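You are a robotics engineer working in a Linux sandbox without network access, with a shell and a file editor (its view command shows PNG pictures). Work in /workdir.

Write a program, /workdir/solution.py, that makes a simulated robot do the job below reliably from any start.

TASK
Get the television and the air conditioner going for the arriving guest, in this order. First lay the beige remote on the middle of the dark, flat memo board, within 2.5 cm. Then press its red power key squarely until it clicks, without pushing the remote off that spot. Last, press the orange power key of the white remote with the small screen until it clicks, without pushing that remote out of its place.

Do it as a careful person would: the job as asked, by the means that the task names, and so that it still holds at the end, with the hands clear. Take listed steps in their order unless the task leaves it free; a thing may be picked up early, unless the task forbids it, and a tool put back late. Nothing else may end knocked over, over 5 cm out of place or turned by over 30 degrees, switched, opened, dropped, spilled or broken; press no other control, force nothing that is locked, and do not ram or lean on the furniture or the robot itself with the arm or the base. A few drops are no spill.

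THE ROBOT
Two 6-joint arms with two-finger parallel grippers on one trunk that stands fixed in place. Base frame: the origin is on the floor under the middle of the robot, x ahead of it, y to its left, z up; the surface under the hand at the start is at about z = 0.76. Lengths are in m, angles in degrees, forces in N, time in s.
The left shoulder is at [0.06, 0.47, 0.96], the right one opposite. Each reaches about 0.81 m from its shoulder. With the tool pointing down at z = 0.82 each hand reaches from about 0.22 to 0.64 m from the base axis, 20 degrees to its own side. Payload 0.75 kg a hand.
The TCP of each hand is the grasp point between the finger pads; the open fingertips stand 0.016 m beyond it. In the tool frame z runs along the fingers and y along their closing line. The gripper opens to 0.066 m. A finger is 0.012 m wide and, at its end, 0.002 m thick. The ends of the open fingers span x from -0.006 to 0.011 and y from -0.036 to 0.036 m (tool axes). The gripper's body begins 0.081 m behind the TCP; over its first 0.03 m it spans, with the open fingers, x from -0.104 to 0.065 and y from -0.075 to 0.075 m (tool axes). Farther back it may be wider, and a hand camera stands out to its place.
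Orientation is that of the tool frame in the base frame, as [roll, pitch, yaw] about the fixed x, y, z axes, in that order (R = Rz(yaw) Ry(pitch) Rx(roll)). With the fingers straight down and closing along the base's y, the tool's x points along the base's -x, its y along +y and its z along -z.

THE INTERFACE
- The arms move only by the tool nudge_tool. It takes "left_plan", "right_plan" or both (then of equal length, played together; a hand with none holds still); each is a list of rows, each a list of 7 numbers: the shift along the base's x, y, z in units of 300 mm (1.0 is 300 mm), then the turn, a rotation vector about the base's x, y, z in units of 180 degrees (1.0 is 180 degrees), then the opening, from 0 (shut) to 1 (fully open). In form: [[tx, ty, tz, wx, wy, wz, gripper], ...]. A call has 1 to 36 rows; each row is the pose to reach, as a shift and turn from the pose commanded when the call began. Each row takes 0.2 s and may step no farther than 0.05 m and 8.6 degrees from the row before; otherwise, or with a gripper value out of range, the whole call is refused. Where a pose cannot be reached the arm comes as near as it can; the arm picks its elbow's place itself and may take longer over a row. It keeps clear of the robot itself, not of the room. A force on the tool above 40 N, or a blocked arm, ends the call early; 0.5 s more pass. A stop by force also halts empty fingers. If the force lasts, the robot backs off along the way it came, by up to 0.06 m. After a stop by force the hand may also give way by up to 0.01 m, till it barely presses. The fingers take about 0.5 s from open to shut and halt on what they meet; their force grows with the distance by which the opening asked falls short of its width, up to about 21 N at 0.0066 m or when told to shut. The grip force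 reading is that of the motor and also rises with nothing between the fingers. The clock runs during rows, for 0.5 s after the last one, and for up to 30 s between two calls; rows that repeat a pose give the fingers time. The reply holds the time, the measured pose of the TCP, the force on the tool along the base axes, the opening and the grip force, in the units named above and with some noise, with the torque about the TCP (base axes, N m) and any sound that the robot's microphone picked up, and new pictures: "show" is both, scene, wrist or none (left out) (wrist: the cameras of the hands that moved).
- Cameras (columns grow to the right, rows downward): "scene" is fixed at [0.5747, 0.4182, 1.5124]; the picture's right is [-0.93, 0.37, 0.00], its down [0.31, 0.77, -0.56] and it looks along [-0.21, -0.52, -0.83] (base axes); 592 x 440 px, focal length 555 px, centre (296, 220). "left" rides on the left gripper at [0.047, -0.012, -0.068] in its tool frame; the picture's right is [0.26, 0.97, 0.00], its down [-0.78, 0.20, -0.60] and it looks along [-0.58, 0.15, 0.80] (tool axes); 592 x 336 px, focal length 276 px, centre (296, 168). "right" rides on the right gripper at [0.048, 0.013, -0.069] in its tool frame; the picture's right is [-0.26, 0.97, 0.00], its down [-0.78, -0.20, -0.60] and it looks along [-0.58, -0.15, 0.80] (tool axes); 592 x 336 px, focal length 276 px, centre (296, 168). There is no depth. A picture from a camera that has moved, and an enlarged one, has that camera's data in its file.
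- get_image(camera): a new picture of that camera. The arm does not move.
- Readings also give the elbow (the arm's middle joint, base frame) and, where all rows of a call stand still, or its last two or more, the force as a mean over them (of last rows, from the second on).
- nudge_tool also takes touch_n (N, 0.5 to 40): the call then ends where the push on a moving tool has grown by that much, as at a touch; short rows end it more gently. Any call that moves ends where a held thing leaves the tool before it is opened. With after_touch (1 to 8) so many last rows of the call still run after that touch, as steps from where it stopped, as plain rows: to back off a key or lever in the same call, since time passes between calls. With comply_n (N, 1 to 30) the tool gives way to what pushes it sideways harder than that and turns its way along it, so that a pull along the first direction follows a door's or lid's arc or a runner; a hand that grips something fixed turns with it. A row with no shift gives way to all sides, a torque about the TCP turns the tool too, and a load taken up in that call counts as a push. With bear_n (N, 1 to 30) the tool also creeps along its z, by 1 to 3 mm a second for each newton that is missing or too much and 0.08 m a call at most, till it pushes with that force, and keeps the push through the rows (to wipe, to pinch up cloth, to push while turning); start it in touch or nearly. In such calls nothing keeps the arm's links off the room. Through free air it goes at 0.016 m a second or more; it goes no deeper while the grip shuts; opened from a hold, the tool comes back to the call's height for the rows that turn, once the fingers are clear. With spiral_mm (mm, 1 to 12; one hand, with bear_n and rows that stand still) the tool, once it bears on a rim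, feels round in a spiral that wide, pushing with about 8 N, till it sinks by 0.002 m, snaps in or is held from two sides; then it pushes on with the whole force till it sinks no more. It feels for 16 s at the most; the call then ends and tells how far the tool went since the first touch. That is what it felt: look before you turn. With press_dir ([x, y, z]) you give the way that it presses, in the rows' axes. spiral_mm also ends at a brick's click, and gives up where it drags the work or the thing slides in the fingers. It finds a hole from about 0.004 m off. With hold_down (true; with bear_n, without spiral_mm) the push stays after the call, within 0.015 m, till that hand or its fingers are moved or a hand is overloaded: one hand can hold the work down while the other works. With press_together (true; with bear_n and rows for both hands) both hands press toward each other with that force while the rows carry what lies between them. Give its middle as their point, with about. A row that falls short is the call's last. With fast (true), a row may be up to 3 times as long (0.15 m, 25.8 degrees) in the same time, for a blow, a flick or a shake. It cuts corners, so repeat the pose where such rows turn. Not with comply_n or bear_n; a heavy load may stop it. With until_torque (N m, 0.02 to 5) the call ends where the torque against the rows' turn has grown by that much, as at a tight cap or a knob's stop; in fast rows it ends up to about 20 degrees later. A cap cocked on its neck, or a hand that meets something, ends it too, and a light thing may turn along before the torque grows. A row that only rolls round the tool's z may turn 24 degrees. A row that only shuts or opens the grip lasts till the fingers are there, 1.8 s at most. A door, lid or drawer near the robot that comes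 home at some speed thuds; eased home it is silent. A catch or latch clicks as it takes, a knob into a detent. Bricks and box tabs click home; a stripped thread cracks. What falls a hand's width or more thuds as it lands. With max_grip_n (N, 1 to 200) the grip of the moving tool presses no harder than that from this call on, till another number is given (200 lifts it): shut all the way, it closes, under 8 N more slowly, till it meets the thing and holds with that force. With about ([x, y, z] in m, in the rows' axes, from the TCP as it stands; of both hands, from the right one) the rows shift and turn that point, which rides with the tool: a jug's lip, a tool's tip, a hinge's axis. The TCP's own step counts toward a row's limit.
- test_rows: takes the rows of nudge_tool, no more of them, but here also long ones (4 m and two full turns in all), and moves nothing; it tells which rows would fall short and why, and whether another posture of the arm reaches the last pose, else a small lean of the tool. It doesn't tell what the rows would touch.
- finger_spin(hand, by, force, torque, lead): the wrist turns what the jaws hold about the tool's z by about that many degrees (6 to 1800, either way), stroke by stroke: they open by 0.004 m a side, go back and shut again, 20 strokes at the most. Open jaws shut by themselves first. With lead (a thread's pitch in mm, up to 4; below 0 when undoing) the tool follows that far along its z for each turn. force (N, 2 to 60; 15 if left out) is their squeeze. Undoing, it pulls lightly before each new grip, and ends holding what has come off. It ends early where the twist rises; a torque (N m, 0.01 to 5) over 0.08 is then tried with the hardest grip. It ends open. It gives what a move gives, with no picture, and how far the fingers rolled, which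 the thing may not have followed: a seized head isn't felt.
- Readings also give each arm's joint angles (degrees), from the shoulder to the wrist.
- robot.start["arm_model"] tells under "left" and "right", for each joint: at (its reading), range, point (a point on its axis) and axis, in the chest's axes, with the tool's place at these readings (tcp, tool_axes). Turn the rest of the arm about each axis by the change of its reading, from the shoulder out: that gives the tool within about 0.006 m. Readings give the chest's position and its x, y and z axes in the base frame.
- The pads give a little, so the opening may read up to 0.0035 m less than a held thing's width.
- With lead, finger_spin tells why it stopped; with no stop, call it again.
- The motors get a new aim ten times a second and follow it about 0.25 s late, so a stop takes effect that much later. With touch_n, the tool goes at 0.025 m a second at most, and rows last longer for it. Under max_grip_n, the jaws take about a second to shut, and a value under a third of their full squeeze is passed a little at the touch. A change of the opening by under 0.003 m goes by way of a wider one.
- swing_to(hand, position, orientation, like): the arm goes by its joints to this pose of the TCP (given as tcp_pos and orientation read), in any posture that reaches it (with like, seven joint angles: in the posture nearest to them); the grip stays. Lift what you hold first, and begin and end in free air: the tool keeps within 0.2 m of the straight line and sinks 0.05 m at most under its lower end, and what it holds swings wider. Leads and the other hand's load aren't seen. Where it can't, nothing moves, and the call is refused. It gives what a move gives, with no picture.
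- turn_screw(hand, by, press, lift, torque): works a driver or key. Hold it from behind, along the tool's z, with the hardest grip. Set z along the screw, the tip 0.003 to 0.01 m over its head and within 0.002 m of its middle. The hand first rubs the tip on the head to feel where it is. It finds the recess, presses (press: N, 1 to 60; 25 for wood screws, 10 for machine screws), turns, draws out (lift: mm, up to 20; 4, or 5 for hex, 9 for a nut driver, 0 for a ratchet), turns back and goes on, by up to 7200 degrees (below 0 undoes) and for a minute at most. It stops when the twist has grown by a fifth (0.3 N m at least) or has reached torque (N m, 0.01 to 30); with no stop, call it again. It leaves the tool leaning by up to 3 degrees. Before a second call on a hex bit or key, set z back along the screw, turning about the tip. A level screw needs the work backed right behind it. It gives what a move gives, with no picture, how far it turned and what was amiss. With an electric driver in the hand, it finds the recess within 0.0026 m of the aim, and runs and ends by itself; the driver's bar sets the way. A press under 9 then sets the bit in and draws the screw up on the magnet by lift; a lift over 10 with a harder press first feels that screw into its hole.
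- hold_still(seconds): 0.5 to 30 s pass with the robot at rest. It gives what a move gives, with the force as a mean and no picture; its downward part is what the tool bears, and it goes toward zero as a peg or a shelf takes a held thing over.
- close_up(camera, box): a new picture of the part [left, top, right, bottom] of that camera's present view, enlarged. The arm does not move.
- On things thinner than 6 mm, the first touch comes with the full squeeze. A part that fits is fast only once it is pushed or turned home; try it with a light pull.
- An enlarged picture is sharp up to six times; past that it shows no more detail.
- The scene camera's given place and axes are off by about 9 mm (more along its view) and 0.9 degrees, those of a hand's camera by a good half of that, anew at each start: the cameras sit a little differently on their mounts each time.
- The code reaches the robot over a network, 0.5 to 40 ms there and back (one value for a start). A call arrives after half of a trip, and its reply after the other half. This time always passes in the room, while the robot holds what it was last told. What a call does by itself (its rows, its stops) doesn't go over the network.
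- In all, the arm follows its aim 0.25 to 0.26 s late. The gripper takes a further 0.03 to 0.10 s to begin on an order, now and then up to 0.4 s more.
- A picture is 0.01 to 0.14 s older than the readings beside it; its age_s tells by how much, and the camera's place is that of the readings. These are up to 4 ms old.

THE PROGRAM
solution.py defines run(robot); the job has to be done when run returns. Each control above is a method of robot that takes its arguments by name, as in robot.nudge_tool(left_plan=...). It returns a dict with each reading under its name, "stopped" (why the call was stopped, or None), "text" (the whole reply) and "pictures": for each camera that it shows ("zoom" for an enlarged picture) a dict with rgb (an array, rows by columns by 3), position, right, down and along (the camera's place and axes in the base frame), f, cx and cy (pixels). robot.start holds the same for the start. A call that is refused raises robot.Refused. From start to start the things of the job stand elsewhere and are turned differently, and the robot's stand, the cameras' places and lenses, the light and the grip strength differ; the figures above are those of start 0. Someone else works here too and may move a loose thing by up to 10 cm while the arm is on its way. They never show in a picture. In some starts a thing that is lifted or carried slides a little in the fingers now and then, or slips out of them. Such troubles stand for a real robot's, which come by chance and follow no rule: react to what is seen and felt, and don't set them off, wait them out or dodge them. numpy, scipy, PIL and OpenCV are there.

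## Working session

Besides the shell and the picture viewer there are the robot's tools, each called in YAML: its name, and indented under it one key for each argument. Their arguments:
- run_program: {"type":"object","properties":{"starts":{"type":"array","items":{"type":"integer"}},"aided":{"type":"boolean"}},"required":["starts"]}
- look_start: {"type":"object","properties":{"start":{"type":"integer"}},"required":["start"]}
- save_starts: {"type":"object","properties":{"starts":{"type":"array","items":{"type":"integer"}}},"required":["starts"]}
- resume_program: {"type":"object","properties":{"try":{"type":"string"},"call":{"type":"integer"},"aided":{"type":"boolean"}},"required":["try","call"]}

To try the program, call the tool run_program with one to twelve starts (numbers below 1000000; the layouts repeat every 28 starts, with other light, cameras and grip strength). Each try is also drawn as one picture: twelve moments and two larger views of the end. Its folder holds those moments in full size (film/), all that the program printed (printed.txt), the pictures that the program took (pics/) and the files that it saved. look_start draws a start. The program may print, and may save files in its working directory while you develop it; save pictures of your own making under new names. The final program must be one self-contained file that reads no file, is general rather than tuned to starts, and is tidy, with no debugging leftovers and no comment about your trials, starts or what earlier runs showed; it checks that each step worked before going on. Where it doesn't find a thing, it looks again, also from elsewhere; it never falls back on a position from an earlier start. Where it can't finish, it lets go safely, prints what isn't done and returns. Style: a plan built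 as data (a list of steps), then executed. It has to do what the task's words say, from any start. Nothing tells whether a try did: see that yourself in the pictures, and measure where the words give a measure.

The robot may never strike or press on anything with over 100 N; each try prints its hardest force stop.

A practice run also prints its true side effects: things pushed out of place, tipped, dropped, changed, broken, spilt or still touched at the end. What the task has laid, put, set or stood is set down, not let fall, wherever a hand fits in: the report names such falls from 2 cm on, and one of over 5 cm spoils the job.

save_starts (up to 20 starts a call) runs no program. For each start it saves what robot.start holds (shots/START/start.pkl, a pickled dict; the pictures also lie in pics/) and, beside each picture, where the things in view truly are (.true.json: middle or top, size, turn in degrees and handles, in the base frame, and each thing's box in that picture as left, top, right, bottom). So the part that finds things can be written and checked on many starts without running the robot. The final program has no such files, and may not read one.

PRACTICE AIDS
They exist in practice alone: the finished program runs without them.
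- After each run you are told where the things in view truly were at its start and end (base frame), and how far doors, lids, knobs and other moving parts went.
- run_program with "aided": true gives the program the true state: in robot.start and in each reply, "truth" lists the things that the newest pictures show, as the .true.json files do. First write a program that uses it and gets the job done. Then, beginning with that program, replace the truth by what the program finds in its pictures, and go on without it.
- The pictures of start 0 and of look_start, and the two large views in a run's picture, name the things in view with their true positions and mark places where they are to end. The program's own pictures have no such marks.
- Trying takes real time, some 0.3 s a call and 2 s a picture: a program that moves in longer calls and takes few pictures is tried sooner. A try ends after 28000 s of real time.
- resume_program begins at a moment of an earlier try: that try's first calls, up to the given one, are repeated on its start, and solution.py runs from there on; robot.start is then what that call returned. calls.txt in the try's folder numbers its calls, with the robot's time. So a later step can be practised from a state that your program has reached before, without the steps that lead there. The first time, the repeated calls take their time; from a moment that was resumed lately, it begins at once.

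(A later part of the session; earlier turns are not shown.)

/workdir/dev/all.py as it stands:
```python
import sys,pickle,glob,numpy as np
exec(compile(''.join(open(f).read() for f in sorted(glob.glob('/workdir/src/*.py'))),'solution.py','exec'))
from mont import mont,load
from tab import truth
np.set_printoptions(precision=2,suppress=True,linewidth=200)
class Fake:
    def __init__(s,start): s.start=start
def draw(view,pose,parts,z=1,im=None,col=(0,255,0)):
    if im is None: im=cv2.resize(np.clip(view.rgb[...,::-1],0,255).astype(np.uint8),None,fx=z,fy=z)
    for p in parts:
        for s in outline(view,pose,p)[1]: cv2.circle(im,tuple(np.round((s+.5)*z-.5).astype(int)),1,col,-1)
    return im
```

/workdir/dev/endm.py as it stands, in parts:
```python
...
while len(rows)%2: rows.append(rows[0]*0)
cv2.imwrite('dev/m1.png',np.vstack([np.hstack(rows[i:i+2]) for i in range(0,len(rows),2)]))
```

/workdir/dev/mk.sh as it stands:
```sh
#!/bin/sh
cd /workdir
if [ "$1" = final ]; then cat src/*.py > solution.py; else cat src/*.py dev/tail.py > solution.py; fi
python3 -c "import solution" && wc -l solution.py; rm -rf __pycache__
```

run_program:
  starts: [220,221,222,223,224,225,226,227]
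  aided: false

```text
start 220: the program ran to its end; ended at 280 s after 142 calls; force stops 0; side effects: none; picture: runs/031_start220/film.png
truly, at the start (base frame, m): TV remote middle [0.579, -0.064, 0.768], turned 90.0 degrees; memo board middle [0.391, 0.106, 0.764], turned -161.0 degrees; TV power key middle [0.642, -0.075, 0.776], slid to -0.0 (shut 0.0, open 0.002); air conditioner power key middle [0.616, 0.229, 0.778], slid to -0.0 (shut 0.0, open 0.002); air conditioner remote middle [0.585, 0.224, 0.769], turned 82.0 degrees; lid middle [0.35, 0.32, 0.931], turned 70.0 degrees; lid middle [0.345, 0.39, 0.931], turned 85.0 degrees; water bottle middle [0.35, 0.32, 0.847], turned 70.0 degrees; night light middle [0.315, 0.16, 0.835], turned 90.0 degrees; water bottle middle [0.345, 0.39, 0.847], turned 85.0 degrees; lid middle [0.35, 0.46, 0.931], turned 100.0 degrees; cooler key middle [0.576, 0.216, 0.778], slid to -0.0 (shut 0.0, open 0.002); warmer key middle [0.578, 0.235, 0.778], slid to -0.0 (shut 0.0, open 0.002); fan speed key middle [0.594, 0.213, 0.778], slid to -0.0 (shut 0.0, open 0.002); water bottle middle [0.35, 0.46, 0.847], turned 100.0 degrees; swing key middle [0.597, 0.232, 0.778], slid to -0.0 (shut 0.0, open 0.002)
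truly, at the end (base frame, m): TV remote middle [0.392, 0.107, 0.775], turned 178.0 degrees; memo board middle [0.391, 0.106, 0.764], turned -161.0 degrees; TV power key middle [0.404, 0.17, 0.784], slid to -0.0 (shut 0.0, open 0.002); air conditioner power key middle [0.616, 0.229, 0.778], slid to -0.0 (shut 0.0, open 0.002); air conditioner remote middle [0.585, 0.224, 0.769], turned 82.0 degrees; lid middle [0.35, 0.46, 0.931], turned 100.0 degrees; lid middle [0.345, 0.39, 0.931], turned 85.0 degrees; lid middle [0.35, 0.32, 0.931], turned 70.0 degrees; water bottle middle [0.35, 0.46, 0.847], turned 100.0 degrees; water bottle middle [0.345, 0.53, 0.847], turned 115.0 degrees; water bottle middle [0.345, 0.39, 0.847], turned 85.0 degrees; water bottle middle [0.35, 0.32, 0.847], turned 70.0 degrees; night light middle [0.315, 0.16, 0.835], turned 90.0 degrees; plain slipper middle [0.499, 0.49, 0.775]; wooden tray middle [0.46, -0.315, 0.791], turned 90.0 degrees
truly, parts that move: TV power key slides from 0 (shut) to 2 (open) mm: -0 at the start, -0 to 1.5 on the way, -0 at the end; air conditioner power key slides from 0 (shut) to 2 (open) mm: -0 at the start, -0 to 1.5 on the way, -0 at the end; cooler key slides from 0 (shut) to 2 (open) mm: -0 at the start, -0 to -0 on the way, -0 at the end; warmer key slides from 0 (shut) to 2 (open) mm: -0 at the start, -0 to -0 on the way, -0 at the end; fan speed key slides from 0 (shut) to 2 (open) mm: -0 at the start, -0 to -0 on the way, -0 at the end; swing key slides from 0 (shut) to 2 (open) mm: -0 at the start, -0 to -0 on the way, -0 at the end; TV remote key 4 slides from 0 (shut) to 2 (open) mm: -0 at the start, -0 to -0 on the way, -0 at the end; TV remote key 1 slides from 0 (shut) to 2 (open) mm: -0 at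 the start, -0 to -0 on the way, -0 at the end
Next: align the hands with the scene camera
Next: lay the beige remote on the middle of the memo board
Next: lay the beige remote on the middle of the memo board
Next: press the red power key of the beige remote
Next: press the orange power key of the white remote
Done: the beige remote lies on the memo board and both power keys have clicked.

start 221: the program ran to its end; ended at 208 s after 105 calls; force stops 0; side effects: none; picture: runs/031_start221/film.png
truly, at the start (base frame, m): TV remote middle [0.464, -0.074, 0.768], turned 90.0 degrees; memo board middle [0.464, 0.049, 0.764], turned 102.0 degrees; TV power key middle [0.527, -0.085, 0.776], slid to -0.0 (shut 0.0, open 0.002); air conditioner power key middle [0.521, 0.218, 0.778], slid to -0.0 (shut 0.0, open 0.002); air conditioner remote middle [0.493, 0.203, 0.769], turned 101.0 degrees; lid middle [0.35, 0.27, 0.931], turned 70.0 degrees; lid middle [0.345, 0.34, 0.931], turned 85.0 degrees; water bottle middle [0.35, 0.27, 0.847], turned 70.0 degrees; TV remote key 9 middle [0.445, -0.086, 0.776], slid to -0.0 (shut 0.0, open 0.002); TV remote key 0 middle [0.428, -0.074, 0.776], slid to -0.0 (shut 0.0, open 0.002); TV remote key 8 middle [0.445, -0.074, 0.776], slid to -0.0 (shut 0.0, open 0.002); TV remote key 6 middle [0.462, -0.086, 0.776], slid to -0.0 (shut 0.0, open 0.002); TV remote key 7 middle [0.445, -0.063, 0.776], slid to -0.0 (shut 0.0, open 0.002); TV remote key 5 middle [0.462, -0.074, 0.776], slid to -0.0 (shut 0.0, open 0.002); lid middle [0.35, 0.41, 0.931], turned 100.0 degrees; TV remote key 3 middle [0.479, -0.086, 0.776], slid to -0.0 (shut 0.0, open 0.002)
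truly, at the end (base frame, m): TV remote middle [0.47, 0.052, 0.775], turned 122.0 degrees; memo board middle [0.464, 0.049, 0.764], turned 102.0 degrees; TV power key middle [0.529, 0.076, 0.784], slid to -0.0 (shut 0.0, open 0.002); air conditioner power key middle [0.521, 0.218, 0.778], slid to -0.0 (shut 0.0, open 0.002); air conditioner remote middle [0.493, 0.203, 0.769], turned 101.0 degrees; lid middle [0.345, 0.48, 0.931], turned 115.0 degrees; lid middle [0.35, 0.41, 0.931], turned 100.0 degrees; lid middle [0.345, 0.34, 0.931], turned 85.0 degrees; lid middle [0.35, 0.27, 0.931], turned 70.0 degrees; water bottle middle [0.345, 0.48, 0.847], turned 115.0 degrees; lid middle [0.355, 0.59, 0.867], turned 90.0 degrees; water bottle middle [0.35, 0.41, 0.847], turned 100.0 degrees; water bottle middle [0.345, 0.34, 0.847], turned 85.0 degrees; tea tin middle [0.355, 0.59, 0.816], turned 90.0 degrees; water bottle middle [0.35, 0.27, 0.847], turned 70.0 degrees; wooden tray middle [0.46, -0.365, 0.791], turned 90.0 degrees
truly, parts that move: TV power key slides from 0 (shut) to 2 (open) mm: -0 at the start, -0 to 1.5 on the way, -0 at the end; air conditioner power key slides from 0 (shut) to 2 (open) mm: -0 at the start, -0 to 1.5 on the way, -0 at the end; TV remote key 9 slides from 0 (shut) to 2 (open) mm: -0 at the start, -0 to -0 on the way, -0 at the end; TV remote key 0 slides from 0 (shut) to 2 (open) mm: -0 at the start, -0 to -0 on the way, -0 at the end; TV remote key 8 slides from 0 (shut) to 2 (open) mm: -0 at the start, -0 to -0 on the way, -0 at the end; TV remote key 6 slides from 0 (shut) to 2 (open) mm: -0 at the start, -0 to -0 on the way, -0 at the end; TV remote key 7 slides from 0 (shut) to 2 (open) mm: -0 at the start, -0 to -0 on the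 way, -0 at the end; TV remote key 5 slides from 0 (shut) to 2 (open) mm: -0 at the start, -0 to -0 on the way, -0 at the end
Next: align the hands with the scene camera
Next: lay the beige remote on the middle of the memo board
Next: press the red power key of the beige remote
Next: press the orange power key of the white remote
Done: the beige remote lies on the memo board and both power keys have clicked.

start 222: the program ran to its end; ended at 220 s after 108 calls; force stops 0; side effects: none; picture: runs/031_start222/film.png
truly, at the start (base frame, m): TV remote middle [0.62, -0.154, 0.768], turned 90.0 degrees; memo board middle [0.533, -0.006, 0.764], turned -72.0 degrees; air conditioner power key middle [0.394, 0.13, 0.778], slid to -0.0 (shut 0.0, open 0.002); air conditioner remote middle [0.424, 0.14, 0.769], turned -89.0 degrees; lid middle [0.4, 0.22, 0.931], turned 70.0 degrees; lid middle [0.395, 0.29, 0.931], turned 85.0 degrees; water bottle middle [0.4, 0.22, 0.847], turned 70.0 degrees; night light middle [0.365, 0.06, 0.835], turned 90.0 degrees; mode key middle [0.394, 0.149, 0.778], slid to -0.0 (shut 0.0, open 0.002); water bottle middle [0.395, 0.29, 0.847], turned 85.0 degrees; sleep key middle [0.373, 0.149, 0.778], slid to -0.0 (shut 0.0, open 0.002); fan speed key middle [0.413, 0.149, 0.778], slid to -0.0 (shut 0.0, open 0.002); display light key middle [0.373, 0.13, 0.778], slid to -0.0 (shut 0.0, open 0.002); swing key middle [0.413, 0.13, 0.778], slid to -0.0 (shut 0.0, open 0.002); cooler key middle [0.432, 0.15, 0.778], slid to -0.0 (shut 0.0, open 0.002); warmer key middle [0.432, 0.131, 0.778], slid to -0.0 (shut 0.0, open 0.002)
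truly, at the end (base frame, m): TV remote middle [0.534, -0.005, 0.775], turned 167.0 degrees; memo board middle [0.533, -0.006, 0.764], turned -72.0 degrees; TV power key middle [0.558, 0.054, 0.784], slid to -0.0 (shut 0.0, open 0.002); air conditioner power key middle [0.394, 0.129, 0.778], slid to -0.0 (shut 0.0, open 0.002); air conditioner remote middle [0.424, 0.139, 0.769], turned -89.0 degrees; lid middle [0.395, 0.43, 0.931], turned 115.0 degrees; lid middle [0.4, 0.36, 0.931], turned 100.0 degrees; lid middle [0.395, 0.29, 0.931], turned 85.0 degrees; lid middle [0.405, 0.54, 0.867], turned 90.0 degrees; water bottle middle [0.395, 0.43, 0.847], turned 115.0 degrees; water bottle middle [0.4, 0.36, 0.847], turned 100.0 degrees; lid middle [0.4, 0.22, 0.931], turned 70.0 degrees; tea tin middle [0.405, 0.54, 0.816], turned 90.0 degrees; water bottle middle [0.395, 0.29, 0.847], turned 85.0 degrees; water bottle middle [0.4, 0.22, 0.847], turned 70.0 degrees; mug middle [0.47, 0.67, 0.807], turned 60.0 degrees
truly, parts that move: air conditioner power key slides from 0 (shut) to 2 (open) mm: -0 at the start, -0 to 1.5 on the way, -0 at the end; mode key slides from 0 (shut) to 2 (open) mm: -0 at the start, -0 to -0 on the way, -0 at the end; sleep key slides from 0 (shut) to 2 (open) mm: -0 at the start, -0 to -0 on the way, -0 at the end; fan speed key slides from 0 (shut) to 2 (open) mm: -0 at the start, -0 to -0 on the way, -0 at the end; display light key slides from 0 (shut) to 2 (open) mm: -0 at the start, -0 to -0 on the way, -0 at the end; swing key slides from 0 (shut) to 2 (open) mm: -0 at the start, -0 to -0 on the way, -0 at the end; cooler key slides from 0 (shut) to 2 (open) mm: -0 at the start, -0 to -0 on the way, -0 at the end; warmer key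 slides from 0 (shut) to 2 (open) mm: -0 at the start, -0 to -0 on the way, -0 at the end
Next: align the hands with the scene camera
Next: lay the beige remote on the middle of the memo board
Next: press the red power key of the beige remote
Next: press the orange power key of the white remote
Done: the beige remote lies on the memo board and both power keys have clicked.

start 223: the program ran to its end; ended at 229 s after 114 calls; force stops 0; side effects: none; picture: runs/031_start223/film.png
truly, at the start (base frame, m): TV remote middle [0.412, -0.11, 0.768], turned 90.0 degrees; memo board middle [0.594, -0.087, 0.764], turned 147.0 degrees; TV power key middle [0.475, -0.12, 0.776], slid to -0.0 (shut 0.0, open 0.002); air conditioner power key middle [0.601, 0.157, 0.778], slid to -0.0 (shut 0.0, open 0.002); air conditioner remote middle [0.573, 0.142, 0.769], turned 101.0 degrees; lid middle [0.35, 0.22, 0.931], turned 70.0 degrees; night light middle [0.315, 0.06, 0.835], turned 90.0 degrees; TV remote key 9 middle [0.393, -0.121, 0.776], slid to -0.0 (shut 0.0, open 0.002); TV remote key 0 middle [0.376, -0.11, 0.776], slid to -0.0 (shut 0.0, open 0.002); TV remote key 6 middle [0.41, -0.121, 0.776], slid to -0.0 (shut 0.0, open 0.002); TV remote key 8 middle [0.393, -0.11, 0.776], slid to -0.0 (shut 0.0, open 0.002); TV remote key 3 middle [0.427, -0.121, 0.776], slid to -0.0 (shut 0.0, open 0.002); TV remote key 5 middle [0.41, -0.11, 0.776], slid to -0.0 (shut 0.0, open 0.002); TV remote key 7 middle [0.393, -0.098, 0.776], slid to -0.0 (shut 0.0, open 0.002); TV remote key 2 middle [0.427, -0.11, 0.776], slid to -0.0 (shut 0.0, open 0.002); TV remote key 4 middle [0.41, -0.098, 0.776], slid to -0.0 (shut 0.0, open 0.002)
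truly, at the end (base frame, m): TV remote middle [0.594, -0.085, 0.775], turned -23.0 degrees; memo board middle [0.594, -0.087, 0.764], turned 147.0 degrees; TV power key middle [0.559, -0.138, 0.784], slid to -0.0 (shut 0.0, open 0.002); air conditioner power key middle [0.6, 0.158, 0.778], slid to -0.0 (shut 0.0, open 0.002); air conditioner remote middle [0.573, 0.143, 0.769], turned 101.0 degrees; lid middle [0.345, 0.29, 0.931], turned 85.0 degrees; water bottle middle [0.35, 0.36, 0.847], turned 100.0 degrees; lid middle [0.35, 0.22, 0.931], turned 70.0 degrees; water bottle middle [0.345, 0.29, 0.847], turned 85.0 degrees; water bottle middle [0.35, 0.22, 0.847], turned 70.0 degrees; wooden tray middle [0.46, -0.415, 0.791], turned 90.0 degrees
truly, parts that move: TV power key slides from 0 (shut) to 2 (open) mm: -0 at the start, -0 to 1.5 on the way, -0 at the end; air conditioner power key slides from 0 (shut) to 2 (open) mm: -0 at the start, -0 to 1.5 on the way, -0 at the end; TV remote key 9 slides from 0 (shut) to 2 (open) mm: -0 at the start, -0 to -0 on the way, -0 at the end; TV remote key 0 slides from 0 (shut) to 2 (open) mm: -0 at the start, -0 to -0 on the way, -0 at the end; TV remote key 6 slides from 0 (shut) to 2 (open) mm: -0 at the start, -0 to -0 on the way, -0 at the end; TV remote key 8 slides from 0 (shut) to 2 (open) mm: -0 at the start, -0 to -0 on the way, -0 at the end; TV remote key 3 slides from 0 (shut) to 2 (open) mm: -0 at the start, -0 to -0 on the way, -0 at the end; TV remote key 5 slides from 0 (shut) to 2 (open) mm: -0 at the start, -0 to -0 on the way, -0 at the end
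Next: align the hands with the scene camera
Next: lay the beige remote on the middle of the memo board
Next: press the red power key of the beige remote
Next: press the orange power key of the white remote
Done: the beige remote lies on the memo board and both power keys have clicked.

start 224: the program ran to its end; ended at 408 s after 217 calls; force stops 0; side effects: none; picture: runs/031_start224/film.png
truly, at the start (base frame, m): TV remote middle [0.542, -0.139, 0.768], turned 90.0 degrees; memo board middle [0.561, 0.012, 0.764], turned -174.0 degrees; TV power key middle [0.605, -0.15, 0.776], slid to -0.0 (shut 0.0, open 0.002); air conditioner power key middle [0.513, 0.213, 0.778], slid to -0.0 (shut 0.0, open 0.002); air conditioner remote middle [0.483, 0.204, 0.769], turned 89.0 degrees; lid middle [0.35, 0.22, 0.931], turned 70.0 degrees; night light middle [0.315, 0.06, 0.835], turned 90.0 degrees; water bottle middle [0.35, 0.22, 0.847], turned 70.0 degrees; lid middle [0.345, 0.29, 0.931], turned 85.0 degrees; water bottle middle [0.345, 0.29, 0.847], turned 85.0 degrees; cooler key middle [0.475, 0.195, 0.778], slid to -0.0 (shut 0.0, open 0.002); warmer key middle [0.475, 0.214, 0.778], slid to -0.0 (shut 0.0, open 0.002); fan speed key middle [0.494, 0.194, 0.778], slid to -0.0 (shut 0.0, open 0.002); swing key middle [0.494, 0.213, 0.778], slid to -0.0 (shut 0.0, open 0.002); mode key middle [0.513, 0.194, 0.778], slid to -0.0 (shut 0.0, open 0.002); sleep key middle [0.534, 0.194, 0.778], slid to -0.0 (shut 0.0, open 0.002)
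truly, at the end (base frame, m): TV remote middle [0.561, 0.01, 0.775], turned -134.0 degrees; memo board middle [0.561, 0.012, 0.764], turned -174.0 degrees; TV power key middle [0.523, 0.061, 0.784], slid to -0.0 (shut 0.0, open 0.002); air conditioner power key middle [0.513, 0.213, 0.778], slid to -0.0 (shut 0.0, open 0.002); air conditioner remote middle [0.483, 0.204, 0.769], turned 89.0 degrees; lid middle [0.345, 0.29, 0.931], turned 85.0 degrees; water bottle middle [0.35, 0.36, 0.847], turned 100.0 degrees; lid middle [0.35, 0.22, 0.931], turned 70.0 degrees; water bottle middle [0.345, 0.29, 0.847], turned 85.0 degrees; water bottle middle [0.35, 0.22, 0.847], turned 70.0 degrees; wooden tray middle [0.46, -0.415, 0.791], turned 90.0 degrees
truly, parts that move: TV power key slides from 0 (shut) to 2 (open) mm: -0 at the start, -0 to 1.5 on the way, -0 at the end; air conditioner power key slides from 0 (shut) to 2 (open) mm: -0 at the start, -0 to 1.5 on the way, -0 at the end; cooler key slides from 0 (shut) to 2 (open) mm: -0 at the start, -0 to -0 on the way, -0 at the end; warmer key slides from 0 (shut) to 2 (open) mm: -0 at the start, -0 to -0 on the way, -0 at the end; fan speed key slides from 0 (shut) to 2 (open) mm: -0 at the start, -0 to -0 on the way, -0 at the end; swing key slides from 0 (shut) to 2 (open) mm: -0 at the start, -0 to -0 on the way, -0 at the end; mode key slides from 0 (shut) to 2 (open) mm: -0 at the start, -0 to -0 on the way, -0 at the end; sleep key slides from 0 (shut) to 2 (open) mm: -0 at the start, -0 to -0 on the way, -0 at the end
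Next: align the hands with the scene camera
Next: lay the beige remote on the middle of the memo board
Setback: the right arm was stopped: stopped in row 5 (right hand): the held thing left the tool; the commanded pose is now the measured one
Next: lay the beige remote on the middle of the memo board
Setback: the right arm was stopped: stopped in row 22 (right hand): the held thing left the tool; the commanded pose is now the measured one
Next: lay the beige remote on the middle of the memo board
Next: lay the beige remote on the middle of the memo board
Next: press the red power key of the beige remote
Next: press the orange power key of the white remote
Done: the beige remote lies on the memo board and both power keys have clicked.

start 225: the program ran to its end; ended at 311 s after 151 calls; force stops 0; side effects: none; picture: runs/031_start225/film.png
truly, at the start (base frame, m): TV remote middle [0.627, -0.203, 0.768], turned 90.0 degrees; memo board middle [0.578, -0.064, 0.764], turned -66.0 degrees; air conditioner power key middle [0.473, 0.075, 0.778], slid to -0.0 (shut 0.0, open 0.002); air conditioner remote middle [0.5, 0.09, 0.769], turned -78.0 degrees; lid middle [0.35, 0.12, 0.931], turned 70.0 degrees; lid middle [0.345, 0.19, 0.931], turned 85.0 degrees; water bottle middle [0.35, 0.12, 0.847], turned 70.0 degrees; night light middle [0.315, -0.04, 0.835], turned 90.0 degrees; water bottle middle [0.345, 0.19, 0.847], turned 85.0 degrees; lid middle [0.35, 0.26, 0.931], turned 100.0 degrees; display light key middle [0.452, 0.07, 0.778], slid to -0.0 (shut 0.0, open 0.002); sleep key middle [0.448, 0.089, 0.778], slid to -0.0 (shut 0.0, open 0.002); mode key middle [0.469, 0.093, 0.778], slid to -0.0 (shut 0.0, open 0.002);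 swing key middle [0.491, 0.078, 0.778], slid to -0.0 (shut 0.0, open 0.002); fan speed key middle [0.487, 0.097, 0.778], slid to -0.0 (shut 0.0, open 0.002); water bottle middle [0.35, 0.26, 0.847], turned 100.0 degrees
truly, at the end (base frame, m): TV remote middle [0.574, -0.063, 0.775], turned -57.0 degrees; memo board middle [0.578, -0.064, 0.764], turned -66.0 degrees; TV power key middle [0.516, -0.088, 0.784], slid to -0.0 (shut 0.0, open 0.002); air conditioner power key middle [0.473, 0.075, 0.778], slid to -0.0 (shut 0.0, open 0.002); air conditioner remote middle [0.5, 0.09, 0.769], turned -78.0 degrees; lid middle [0.345, 0.33, 0.931], turned 115.0 degrees; lid middle [0.35, 0.26, 0.931], turned 100.0 degrees; lid middle [0.345, 0.19, 0.931], turned 85.0 degrees; water bottle middle [0.35, 0.26, 0.847], turned 100.0 degrees; water bottle middle [0.345, 0.19, 0.847], turned 85.0 degrees; lid middle [0.35, 0.12, 0.931], turned 70.0 degrees; wooden tray middle [0.46, -0.515, 0.791], turned 90.0 degrees
truly, parts that move: air conditioner power key slides from 0 (shut) to 2 (open) mm: -0 at the start, -0 to 1.5 on the way, -0 at the end; display light key slides from 0 (shut) to 2 (open) mm: -0 at the start, -0 to -0 on the way, -0 at the end; sleep key slides from 0 (shut) to 2 (open) mm: -0 at the start, -0 to -0 on the way, -0 at the end; mode key slides from 0 (shut) to 2 (open) mm: -0 at the start, -0 to -0 on the way, -0 at the end; swing key slides from 0 (shut) to 2 (open) mm: -0 at the start, -0 to -0 on the way, -0 at the end; fan speed key slides from 0 (shut) to 2 (open) mm: -0 at the start, -0 to -0 on the way, -0 at the end; TV power key slides from 0 (shut) to 2 (open) mm: -0 at the start, -0 to 1.5 on the way, -0 at the end; TV remote key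 0 slides from 0 (shut) to 2 (open) mm: -0 at the start, -0 to -0 on the way, -0 at the end
Next: align the hands with the scene camera
Next: lay the beige remote on the middle of the memo board
Next: lay the beige remote on the middle of the memo board
Next: press the red power key of the beige remote
Next: press the orange power key of the white remote
Done: the beige remote lies on the memo board and both power keys have clicked.

start 226: the program ran to its end; ended at 301 s after 150 calls; force stops 0; side effects: none; picture: runs/031_start226/film.png
truly, at the start (base frame, m): TV remote middle [0.614, -0.207, 0.768], turned 90.0 degrees; memo board middle [0.54, -0.062, 0.764], turned 112.0 degrees; air conditioner power key middle [0.585, 0.075, 0.778], slid to -0.0 (shut 0.0, open 0.002); air conditioner remote middle [0.612, 0.091, 0.769], turned -76.0 degrees; lid middle [0.35, 0.17, 0.931], turned 70.0 degrees; lid middle [0.345, 0.24, 0.931], turned 85.0 degrees; night light middle [0.315, 0.01, 0.835], turned 90.0 degrees; water bottle middle [0.35, 0.17, 0.847], turned 70.0 degrees; water bottle middle [0.345, 0.24, 0.847], turned 85.0 degrees; lid middle [0.35, 0.31, 0.931], turned 100.0 degrees; water bottle middle [0.35, 0.31, 0.847], turned 100.0 degrees; sleep key middle [0.56, 0.088, 0.778], slid to -0.0 (shut 0.0, open 0.002); display light key middle [0.565, 0.069, 0.778], slid to -0.0 (shut 0.0, open 0.002); mode key middle [0.581, 0.093, 0.778], slid to -0.0 (shut 0.0, open 0.002); fan speed key middle [0.599, 0.098, 0.778], slid to -0.0 (shut 0.0, open 0.002); water bottle middle [0.345, 0.38, 0.847], turned 115.0 degrees
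truly, at the end (base frame, m): TV remote middle [0.542, -0.061, 0.775], turned -57.0 degrees; memo board middle [0.54, -0.062, 0.764], turned 112.0 degrees; TV power key middle [0.483, -0.087, 0.784], slid to -0.0 (shut 0.0, open 0.002); air conditioner power key middle [0.586, 0.074, 0.778], slid to -0.0 (shut 0.0, open 0.002); air conditioner remote middle [0.613, 0.09, 0.769], turned -76.0 degrees; lid middle [0.35, 0.31, 0.931], turned 100.0 degrees; water bottle middle [0.345, 0.38, 0.847], turned 115.0 degrees; lid middle [0.345, 0.24, 0.931], turned 85.0 degrees; water bottle middle [0.35, 0.31, 0.847], turned 100.0 degrees; lid middle [0.35, 0.17, 0.931], turned 70.0 degrees; water bottle middle [0.345, 0.24, 0.847], turned 85.0 degrees; wooden tray middle [0.46, -0.465, 0.791], turned 90.0 degrees; water bottle middle [0.35, 0.17, 0.847], turned 70.0 degrees
truly, parts that move: air conditioner power key slides from 0 (shut) to 2 (open) mm: -0 at the start, -0 to 1.5 on the way, -0 at the end; sleep key slides from 0 (shut) to 2 (open) mm: -0 at the start, -0 to -0 on the way, -0 at the end; display light key slides from 0 (shut) to 2 (open) mm: -0 at the start, -0 to -0 on the way, -0 at the end; mode key slides from 0 (shut) to 2 (open) mm: -0 at the start, -0 to -0 on the way, -0 at the end; fan speed key slides from 0 (shut) to 2 (open) mm: -0 at the start, -0 to -0 on the way, -0 at the end; TV power key slides from 0 (shut) to 2 (open) mm: -0 at the start, -0 to 1.5 on the way, -0 at the end; volume down key slides from 0 (shut) to 2 (open) mm: -0 at the start, -0 to -0 on the way, -0 at the end; last channel key slides from 0 (shut) to 2 (open) mm: -0 at the start, -0 to -0 on the way, -0 at the end
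Next: align the hands with the scene camera
Next: lay the beige remote on the middle of the memo board
Next: lay the beige remote on the middle of the memo board
Next: press the red power key of the beige remote
Next: press the orange power key of the white remote
Done: the beige remote lies on the memo board and both power keys have clicked.

start 227: the program ran to its end; ended at 220 s after 109 calls; force stops 0; side effects: none; picture: runs/031_start227/film.png
truly, at the start (base frame, m): TV remote middle [0.442, -0.185, 0.768], turned 90.0 degrees; memo board middle [0.424, -0.035, 0.764], turned 179.0 degrees; TV power key middle [0.505, -0.196, 0.776], slid to -0.0 (shut 0.0, open 0.002); air conditioner power key middle [0.543, 0.091, 0.778], slid to -0.0 (shut 0.0, open 0.002); air conditioner remote middle [0.573, 0.081, 0.769], turned -125.0 degrees; lid middle [0.35, 0.17, 0.931], turned 70.0 degrees; night light middle [0.315, 0.01, 0.835], turned 90.0 degrees; lid middle [0.345, 0.24, 0.931], turned 85.0 degrees; water bottle middle [0.35, 0.17, 0.847], turned 70.0 degrees; water bottle middle [0.345, 0.24, 0.847], turned 85.0 degrees; lid middle [0.35, 0.31, 0.931], turned 100.0 degrees; display light key middle [0.526, 0.103, 0.778], slid to -0.0 (shut 0.0, open 0.002); sleep key middle [0.537, 0.118, 0.778], slid to -0.0 (shut 0.0, open 0.002); swing key middle [0.559, 0.08, 0.778], slid to -0.0 (shut 0.0, open 0.002); mode key middle [0.554, 0.106, 0.778], slid to -0.0 (shut 0.0, open 0.002); water bottle middle [0.35, 0.31, 0.847], turned 100.0 degrees
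truly, at the end (base frame, m): TV remote middle [0.425, -0.036, 0.775], turned 9.0 degrees; memo board middle [0.424, -0.035, 0.764], turned 179.0 degrees; TV power key middle [0.425, -0.099, 0.784], slid to -0.0 (shut 0.0, open 0.002); air conditioner power key middle [0.544, 0.091, 0.778], slid to -0.0 (shut 0.0, open 0.002); air conditioner remote middle [0.574, 0.081, 0.769], turned -125.0 degrees; lid middle [0.35, 0.31, 0.931], turned 100.0 degrees; water bottle middle [0.345, 0.38, 0.847], turned 115.0 degrees; lid middle [0.345, 0.24, 0.931], turned 85.0 degrees; water bottle middle [0.35, 0.31, 0.847], turned 100.0 degrees; lid middle [0.35, 0.17, 0.931], turned 70.0 degrees; water bottle middle [0.345, 0.24, 0.847], turned 85.0 degrees; wooden tray middle [0.46, -0.465, 0.791], turned 90.0 degrees; water bottle middle [0.35, 0.17, 0.847], turned 70.0 degrees
truly, parts that move: TV power key slides from 0 (shut) to 2 (open) mm: -0 at the start, -0 to 1.5 on the way, -0 at the end; air conditioner power key slides from 0 (shut) to 2 (open) mm: -0 at the start, -0 to 1.5 on the way, -0 at the end; display light key slides from 0 (shut) to 2 (open) mm: -0 at the start, -0 to -0 on the way, -0 at the end; sleep key slides from 0 (shut) to 2 (open) mm: -0 at the start, -0 to -0 on the way, -0 at the end; swing key slides from 0 (shut) to 2 (open) mm: -0 at the start, -0 to -0 on the way, -0 at the end; mode key slides from 0 (shut) to 2 (open) mm: -0 at the start, -0 to -0 on the way, -0 at the end; TV remote key 0 slides from 0 (shut) to 2 (open) mm: -0 at the start, -0 to -0 on the way, -0 at the end; TV remote key 7 slides from 0 (shut) to 2 (open) mm: -0 at the start, -0 to -0 on the way, -0 at the end
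Next: align the hands with the scene camera
Next: lay the beige remote on the middle of the memo board
Next: press the red power key of the beige remote
Next: press the orange power key of the white remote
Done: the beige remote lies on the memo board and both power keys have clicked.
```

View /workdir/runs/030_start217/film.png

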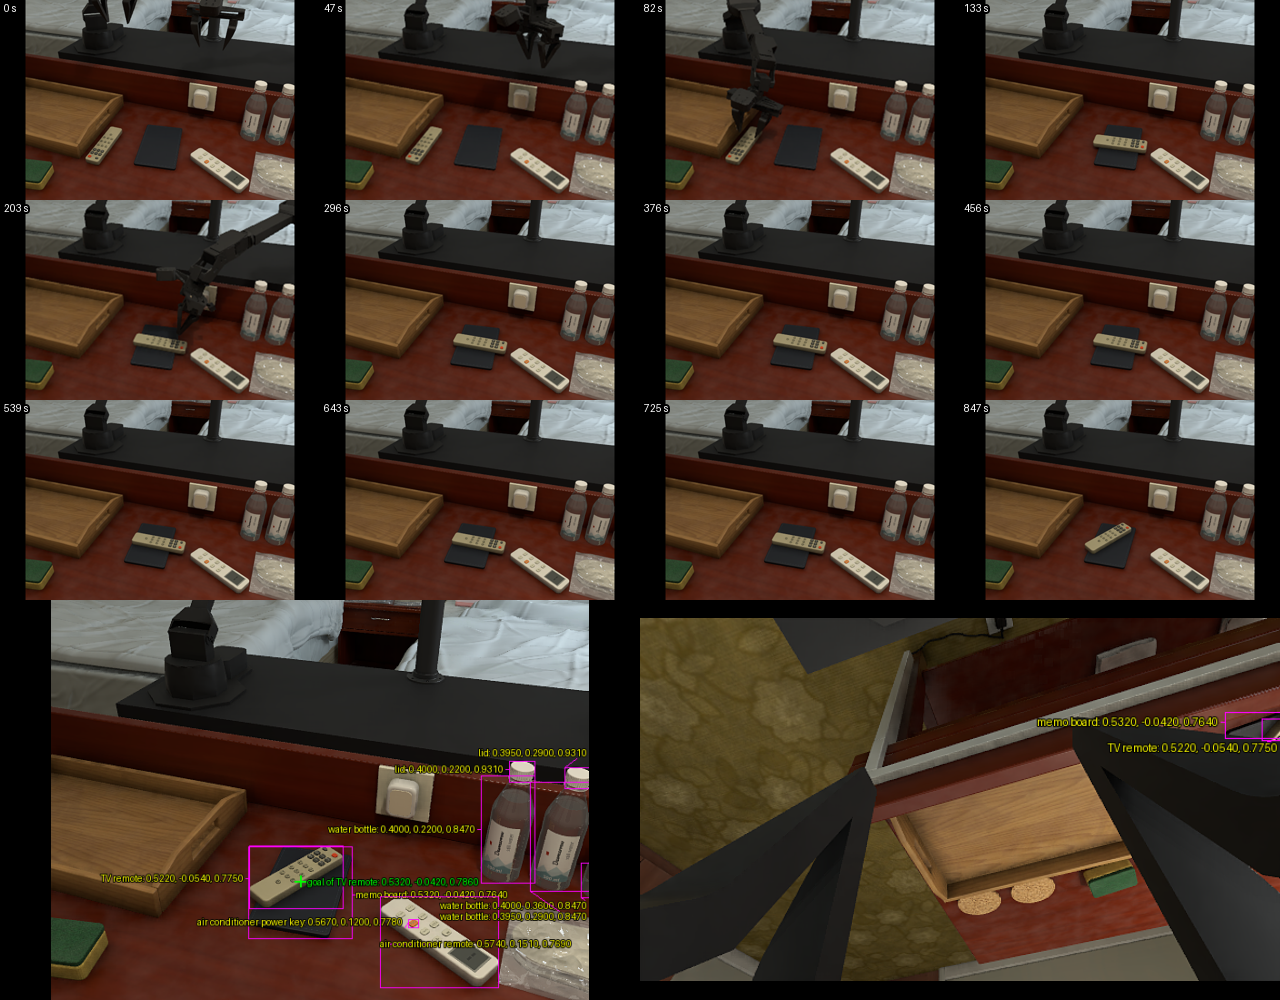

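```bash
cd /workdir && cp -r src src_ctx8 && cp solution.py dev/final_029.py && cat dev/tail.py && cat dev/v1.py dev/x9.py && ls runs/030_start217/pics/*.png | sed 's/.*\///' | sort -n | tr '\n' ' '
```

```text
# ==== development harness ====
import pickle as _pk, time as _tm, traceback as _tb
_MM = np.array([1e3] * 3 + [57.3] * 3)
np.set_printoptions(precision=1, suppress=True, linewidth=200)
_L = []
MAX_ATTEMPTS = 12
_real_print = print
def _log(*a): _L.append('[%d %.0f] ' % (len(_R.LOG) - 1, _R.clock) + ' '.join(str(x) for x in a))
def print(*a):
    _log('>>', *a)
    if not str(a[0]).startswith('Next'): _real_print(*a)
class _Rec:
    def __init__(s, robot):
        s._r = robot; s.start = robot.start; s.Refused = robot.Refused; s.LOG = [('start', {}, dict(robot.start))]; s.clock = 0
        s.truth = {t['name']: t for t in robot.start.get('truth', [])}
    def __getattr__(s, n):
        def f(**k):
            r = getattr(s._r, n)(**k); s.LOG.append((n, k, dict(r))); s.truth.update({t['name']: t for t in r.get('truth', [])})
            s.clock = r.get('clock', s.clock)
            if r.get('heard') or r.get('stopped'): _log('   HEARD/STOP', r.get('heard'), r.get('stopped'))
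            return r
        return f
_EV = []
def _wrap(owner, name, after):
    old = owner[name] if isinstance(owner, dict) else getattr(owner, name)
    def new(*a, **k):
        t = _tm.process_time(); r = old(*a, **k); after(r, _tm.process_time() - t, *a, **k); return r
    if isinstance(owner, dict): owner[name] = new
    else: setattr(owner, name, new)
def _F(a): return np.array(next(r for n, k, r in _R.LOG[::-1] if a.side + '_wrist_force' in r)[a.side + '_wrist_force'])
_wrap(Arm, 'anchor', lambda r, t, a, s, k: _log('  anchor', a.side, difference(s, k) * _MM, 'shift', a.shift * 1e3, 'bias', Rotation.from_matrix(a.bias).as_rotvec() * 57.3))
_wrap(Arm, 'glide', lambda r, t, a, g, *x: _log('  glide err', difference(a.pose, g) * _MM, 'F', _F(a)))
_wrap(Arm, 'travel', lambda r, t, a, q: _log('  travel', a.side, 'err', difference(a.pose, a.pose_at(q)) * _MM, 'F', _F(a)))
_wrap(Arm, 'line_up', lambda r, t, a, p, g, h: _log('  lineup', a.landing_error(p, g) * 1e3, 'h %.1f of %.0f' % ((point_of(a.pose, p) - g)[2] * 1e3, h * 1e3)))
_wrap(Arm, 'steer', lambda r, t, a, p, g: _log('    steer', g * 1e3, point_of(a.pose, p) * 1e3))
_wrap(Arm, 'bear_down', lambda r, t, a, d, **k: _log('  bear %.1f' % (r * 1e3), a.pose[:3, 3] * 1e3, 'F', _F(a)))
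_wrap(Arm, 'rise', lambda r, t, a, d: _log('  rise', a.pose[:3, 3] * 1e3))
_wrap(Arm, 'set_jaws', lambda r, t, a, o: _log('  jaws', a.side, o, a.width))
_wrap(Job, 'check_hold', lambda r, t, j, a, h: _log('  hold', difference(r[0], h) * _MM, a.width))
_wrap(Job, 'look_at', lambda r, t, j, a, v, th, *x: r or _log('  NOT SEEN', th.name))
_bf = best_fit
def best_fit(view, thing, guesses, doubt=0.008, least=20, expected=None):
    global fit_outlines
    fo = fit_outlines; got = []
    def spy(*a): got.append(fo(*a)); return got[-1]
    fit_outlines = spy
    try: r = _bf(view, thing, guesses, doubt, least, expected)
    finally: fit_outlines = fo
    f = next((f for f in got if f.pose is r), None) or max(got, key=lambda f: f.matched.sum())
    _log('    fit', thing.name, 'OK' if r is not None else 'NO', '%.2f/%d' % (f.share(), f.seen.sum()))
    _EV.append(dict(call=len(_R.LOG) - 1, thing=thing.name, pose=view.pose, hidden=list(view.hidden), guesses=guesses, doubt=doubt, fit=f.pose, ok=r is not None))
    return r
def _survey(r, t, j):
    o = ''
    for th, n, d in ((TV, 'TV remote', -90), (BOARD, 'memo board', 90), (AC, 'air conditioner remote', 90)):
        p = j.room.places[th]; o += ' %s %s %.0f' % (th.name[:5], p[:3, 3] * 1e3, yaw_of(p) / DEG)
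        if n in _R.truth: o += ' (err %s)' % ((p[:2, 3] - _R.truth[n]['centre'][:2]) * 1e3)
    _log('SURVEY %.0fs' % t, o, 'gap %.1f' % (1e3 * gap_between(j.room.places[TV], j.room.places[BOARD])), [b.name[0] for b in j.room.blocks].count('b') - 1)
    _EV.append(dict(call=len(_R.LOG) - 1, room=[dict(vars(b)) for b in j.room.blocks], scene=j.scene_pose))
_wrap(Job, 'survey', _survey)
def _carry(c, t, *a):
    if c is None: return _log('CARRY none')
    g = c.grasp
    _log('CARRY %.0fs %s cost %.0f along %.0f lean %.0f roll %.0f -> %s yaw %.0f lift %.0f last %s' % (t, c.arm.side, c.cost, point_of(g, FINGER_END)[0] * 1e3, np.degrees(np.arccos(-g[2, 2])), np.degrees(np.arcsin(g[2, 1])), c.goal[:2, 3] * 1e3, yaw_of(c.goal) / DEG, (c.way[0, 2, 3] - .76) * 1e3, c.is_last))
_wrap(globals(), 'choose_carry', _carry)
_wrap(globals(), 'choose_push', lambda r, t, *a: _log('PUSH', r[0], r[1] and r[1].side, r[3] is not None and r[3] * 1e3))
_wrap(Job, 'approach', lambda r, t, j, a, th, g, o: _log(' approached', a.side, th.name, 'slant %.0f roll %.0f' % (np.degrees(np.arccos(-g[2, 2])), np.degrees(np.arcsin(g[2, 1]))), 'joints', a.joints / DEG))
_run = run
def run(robot):
    global _R
    _R = _Rec(robot)
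    try: _run(_R)
    except Exception: _log(_tb.format_exc()); raise
    finally:
        open('log.txt', 'w').write('\n'.join(_L) + '\n'); _pk.dump((_R.LOG, _EV), open('log.pkl', 'wb'))
from all import *
TH={t.name:t for t in (TV,AC,BOARD)}
def runlog(r): return pickle.load(open(glob.glob('/workdir/runs/%03d_start%s/log.pkl'%(int(str(r).split(':')[0]),(str(r)+':*').split(':')[1]))[0],'rb'))
def ev_view(LOG,e):
    pic=list(LOG[e['call']][2]['pictures'].values())[0]; v=View(pic,e['pose'])
    for h in e['hidden']: v.hide(h,4)
    return v
if __name__=='__main__':
    LOG,EV=runlog(sys.argv[1]); ims=[]
    for e in EV:
        if 'thing' in e and str(e['call']) in sys.argv[2:]:
            v=ev_view(LOG,e); im=draw(v,e['guesses'][len(e['guesses'])//2],TH[e['thing']].parts[:1],col=(255,0,0)); draw(v,e['fit'],TH[e['thing']].parts,im=im); cv2.putText(im,str(e['call']),(5,20),0,.7,(0,255,255),2); ims.append(im)
    cv2.imwrite('m1.png',mont(ims,min(len(ims),3)))
# press statistics: depth below key top, remote displacement
from v1 import *
import re,os
for d in sorted(glob.glob('/workdir/runs/0*_start*')):
    n=int(os.path.basename(d)[:3])
    if str(n) not in sys.argv[1:]: continue
    L=open(d+'/log.txt').read().split('\n'); LOG,EV=pickle.load(open(d+'/log.pkl','rb'))
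    st=None
    for l in L:
        if 'Next' in l: st=l if 'press' in l else None
        if not st: continue
        m=re.search(r'approached (\w+) (\w+) remote slant (\S+) (?:roll (\S+) )?joints (.*)',l)
        if m: app=m.groups()
        m=re.search(r'lineup (.*) h (\S+) of',l)
        if m: h=float(m.group(2)); le=m.group(1)
        m=re.match(r'\[(\d+) \d+\]   bear (\S+)',l)
        if m:
            c=int(m.group(1)); nm='TV' if app[1]=='beige' else 'air conditioner'
            def key(i):
                for j in range(i,0,-1):
                    for t in LOG[j][2].get('truth',[]):
                        if t['name']==nm+' power key': return np.array(t['centre']),t['now']
                return np.zeros(3),0
            a,b=key(c-1),key(c)
            print(os.path.basename(d),c,*app[:4],'sink %.1f'%(float(m.group(2))-h),'moved',np.round((b[0]-a[0])*1e3),'travel %.1f'%(b[1]*1e3),LOG[c][2].get('heard'),le,app[4])
000_left.png 000_right.png 000_scene.png 004_scene.png 005_zoom.png 006_zoom.png 008_zoom.png 009_zoom.png 013_right.png 014_right.png 015_zoom.png 020_left.png 021_left.png 023_zoom.png 026_scene.png 027_zoom.png 028_zoom.png 030_zoom.png 036_right.png 038_right.png 040_right.png 044_right.png 055_right.png 058_right.png 062_right.png 081_scene.png 082_zoom.png 083_zoom.png 085_zoom.png 090_left.png 092_left.png 094_left.png 098_left.png 105_scene.png 106_zoom.png 107_zoom.png 108_zoom.png 112_left.png 115_left.png 117_left.png 121_left.png 128_scene.png 129_zoom.png 130_zoom.png 131_zoom.png 136_right.png 137_right.png 138_zoom.png 139_zoom.png 140_zoom.png 143_scene.png 144_zoom.png 145_zoom.png 146_zoom.png 150_right.png 151_right.png 152_zoom.png 153_zoom.png 154_zoom.png 156_scene.png 157_zoom.png 158_zoom.png 159_zoom.png 163_right.png 164_right.png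 165_zoom.png 166_zoom.png 167_zoom.png 169_scene.png 170_zoom.png 171_zoom.png 172_zoom.png 176_right.png 177_right.png 178_zoom.png 179_zoom.png 180_zoom.png 182_scene.png 183_zoom.png 184_zoom.png 185_zoom.png 188_right.png 189_right.png 191_zoom.png 192_zoom.png 193_zoom.png 195_scene.png 196_zoom.png 197_zoom.png 198_zoom.png 201_right.png 202_right.png 204_zoom.png 205_zoom.png 206_zoom.png 208_scene.png 209_zoom.png 210_zoom.png 211_zoom.png 214_right.png 215_right.png 216_zoom.png 218_zoom.png 219_zoom.png 221_scene.png 222_zoom.png 223_zoom.png 224_zoom.png 227_right.png 228_right.png 229_zoom.png 231_zoom.png 232_zoom.png 234_scene.png 235_zoom.png 236_zoom.png 237_zoom.png 240_right.png 241_right.png 242_zoom.png 243_zoom.png 244_zoom.png 247_scene.png 248_zoom.png 249_zoom.png 250_zoom.png 253_right.png 254_right.png 255_zoom.png 260_left.png 261_left.png 262_zoom.png 264_scene.png 265_zoom.png 266_zoom.png 267_zoom.png 271_left.png 273_left.png 275_left.png 280_left.png 286_scene.png 287_zoom.png 288_zoom.png 289_zoom.png 292_right.png 293_right.png 294_zoom.png 295_zoom.png 296_zoom.png 298_scene.png 299_zoom.png 300_zoom.png 301_zoom.png 304_right.png 305_right.png 306_zoom.png 307_zoom.png 308_zoom.png 310_scene.png 311_zoom.png 312_zoom.png 313_zoom.png 316_right.png 317_right.png 318_zoom.png 319_zoom.png 320_zoom.png 322_scene.png 323_zoom.png 324_zoom.png 325_zoom.png 328_right.png 329_right.png 330_zoom.png 331_zoom.png 332_zoom.png 334_scene.png 335_zoom.png 336_zoom.png 337_zoom.png 340_right.png 341_right.png 342_zoom.png 343_zoom.png 344_zoom.png 346_scene.png 347_zoom.png 348_zoom.png 349_zoom.png 352_right.png 353_right.png 354_zoom.png 355_zoom.png 356_zoom.png 358_scene.png 359_zoom.png 360_zoom.png 361_zoom.png 364_right.png 365_right.png 366_zoom.png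 367_zoom.png 368_zoom.png 370_scene.png 371_zoom.png 372_zoom.png 373_zoom.png 376_right.png 377_right.png 378_zoom.png 382_left.png 383_left.png 384_zoom.png 387_scene.png 388_zoom.png 389_zoom.png 390_zoom.png 394_left.png 396_left.png 398_left.png 401_left.png 410_left.png 414_left.png 417_left.png 
```

```bash
cd /workdir && dev/mk.sh && python3 - <<'EOF'
import cv2,numpy as np
d='runs/030_start217/pics/'
fs=['082_zoom','098_left','106_zoom','121_left','129_zoom','137_right','138_zoom','139_zoom','140_zoom']
ims=[]
for f in fs:
    im=cv2.imread(d+f+'.png'); im=cv2.resize(im,(520,int(520*im.shape[0]/im.shape[1])))
    c=np.zeros((390,520,3),np.uint8); c[:im.shape[0]]=im; cv2.putText(c,f,(5,20),0,.7,(0,255,255),2); ims.append(c)
cv2.imwrite('dev/m1.png',np.vstack([np.hstack(ims[i:i+3]) for i in (0,3,6)]))
EOF
```

```text
1588 solution.py
```

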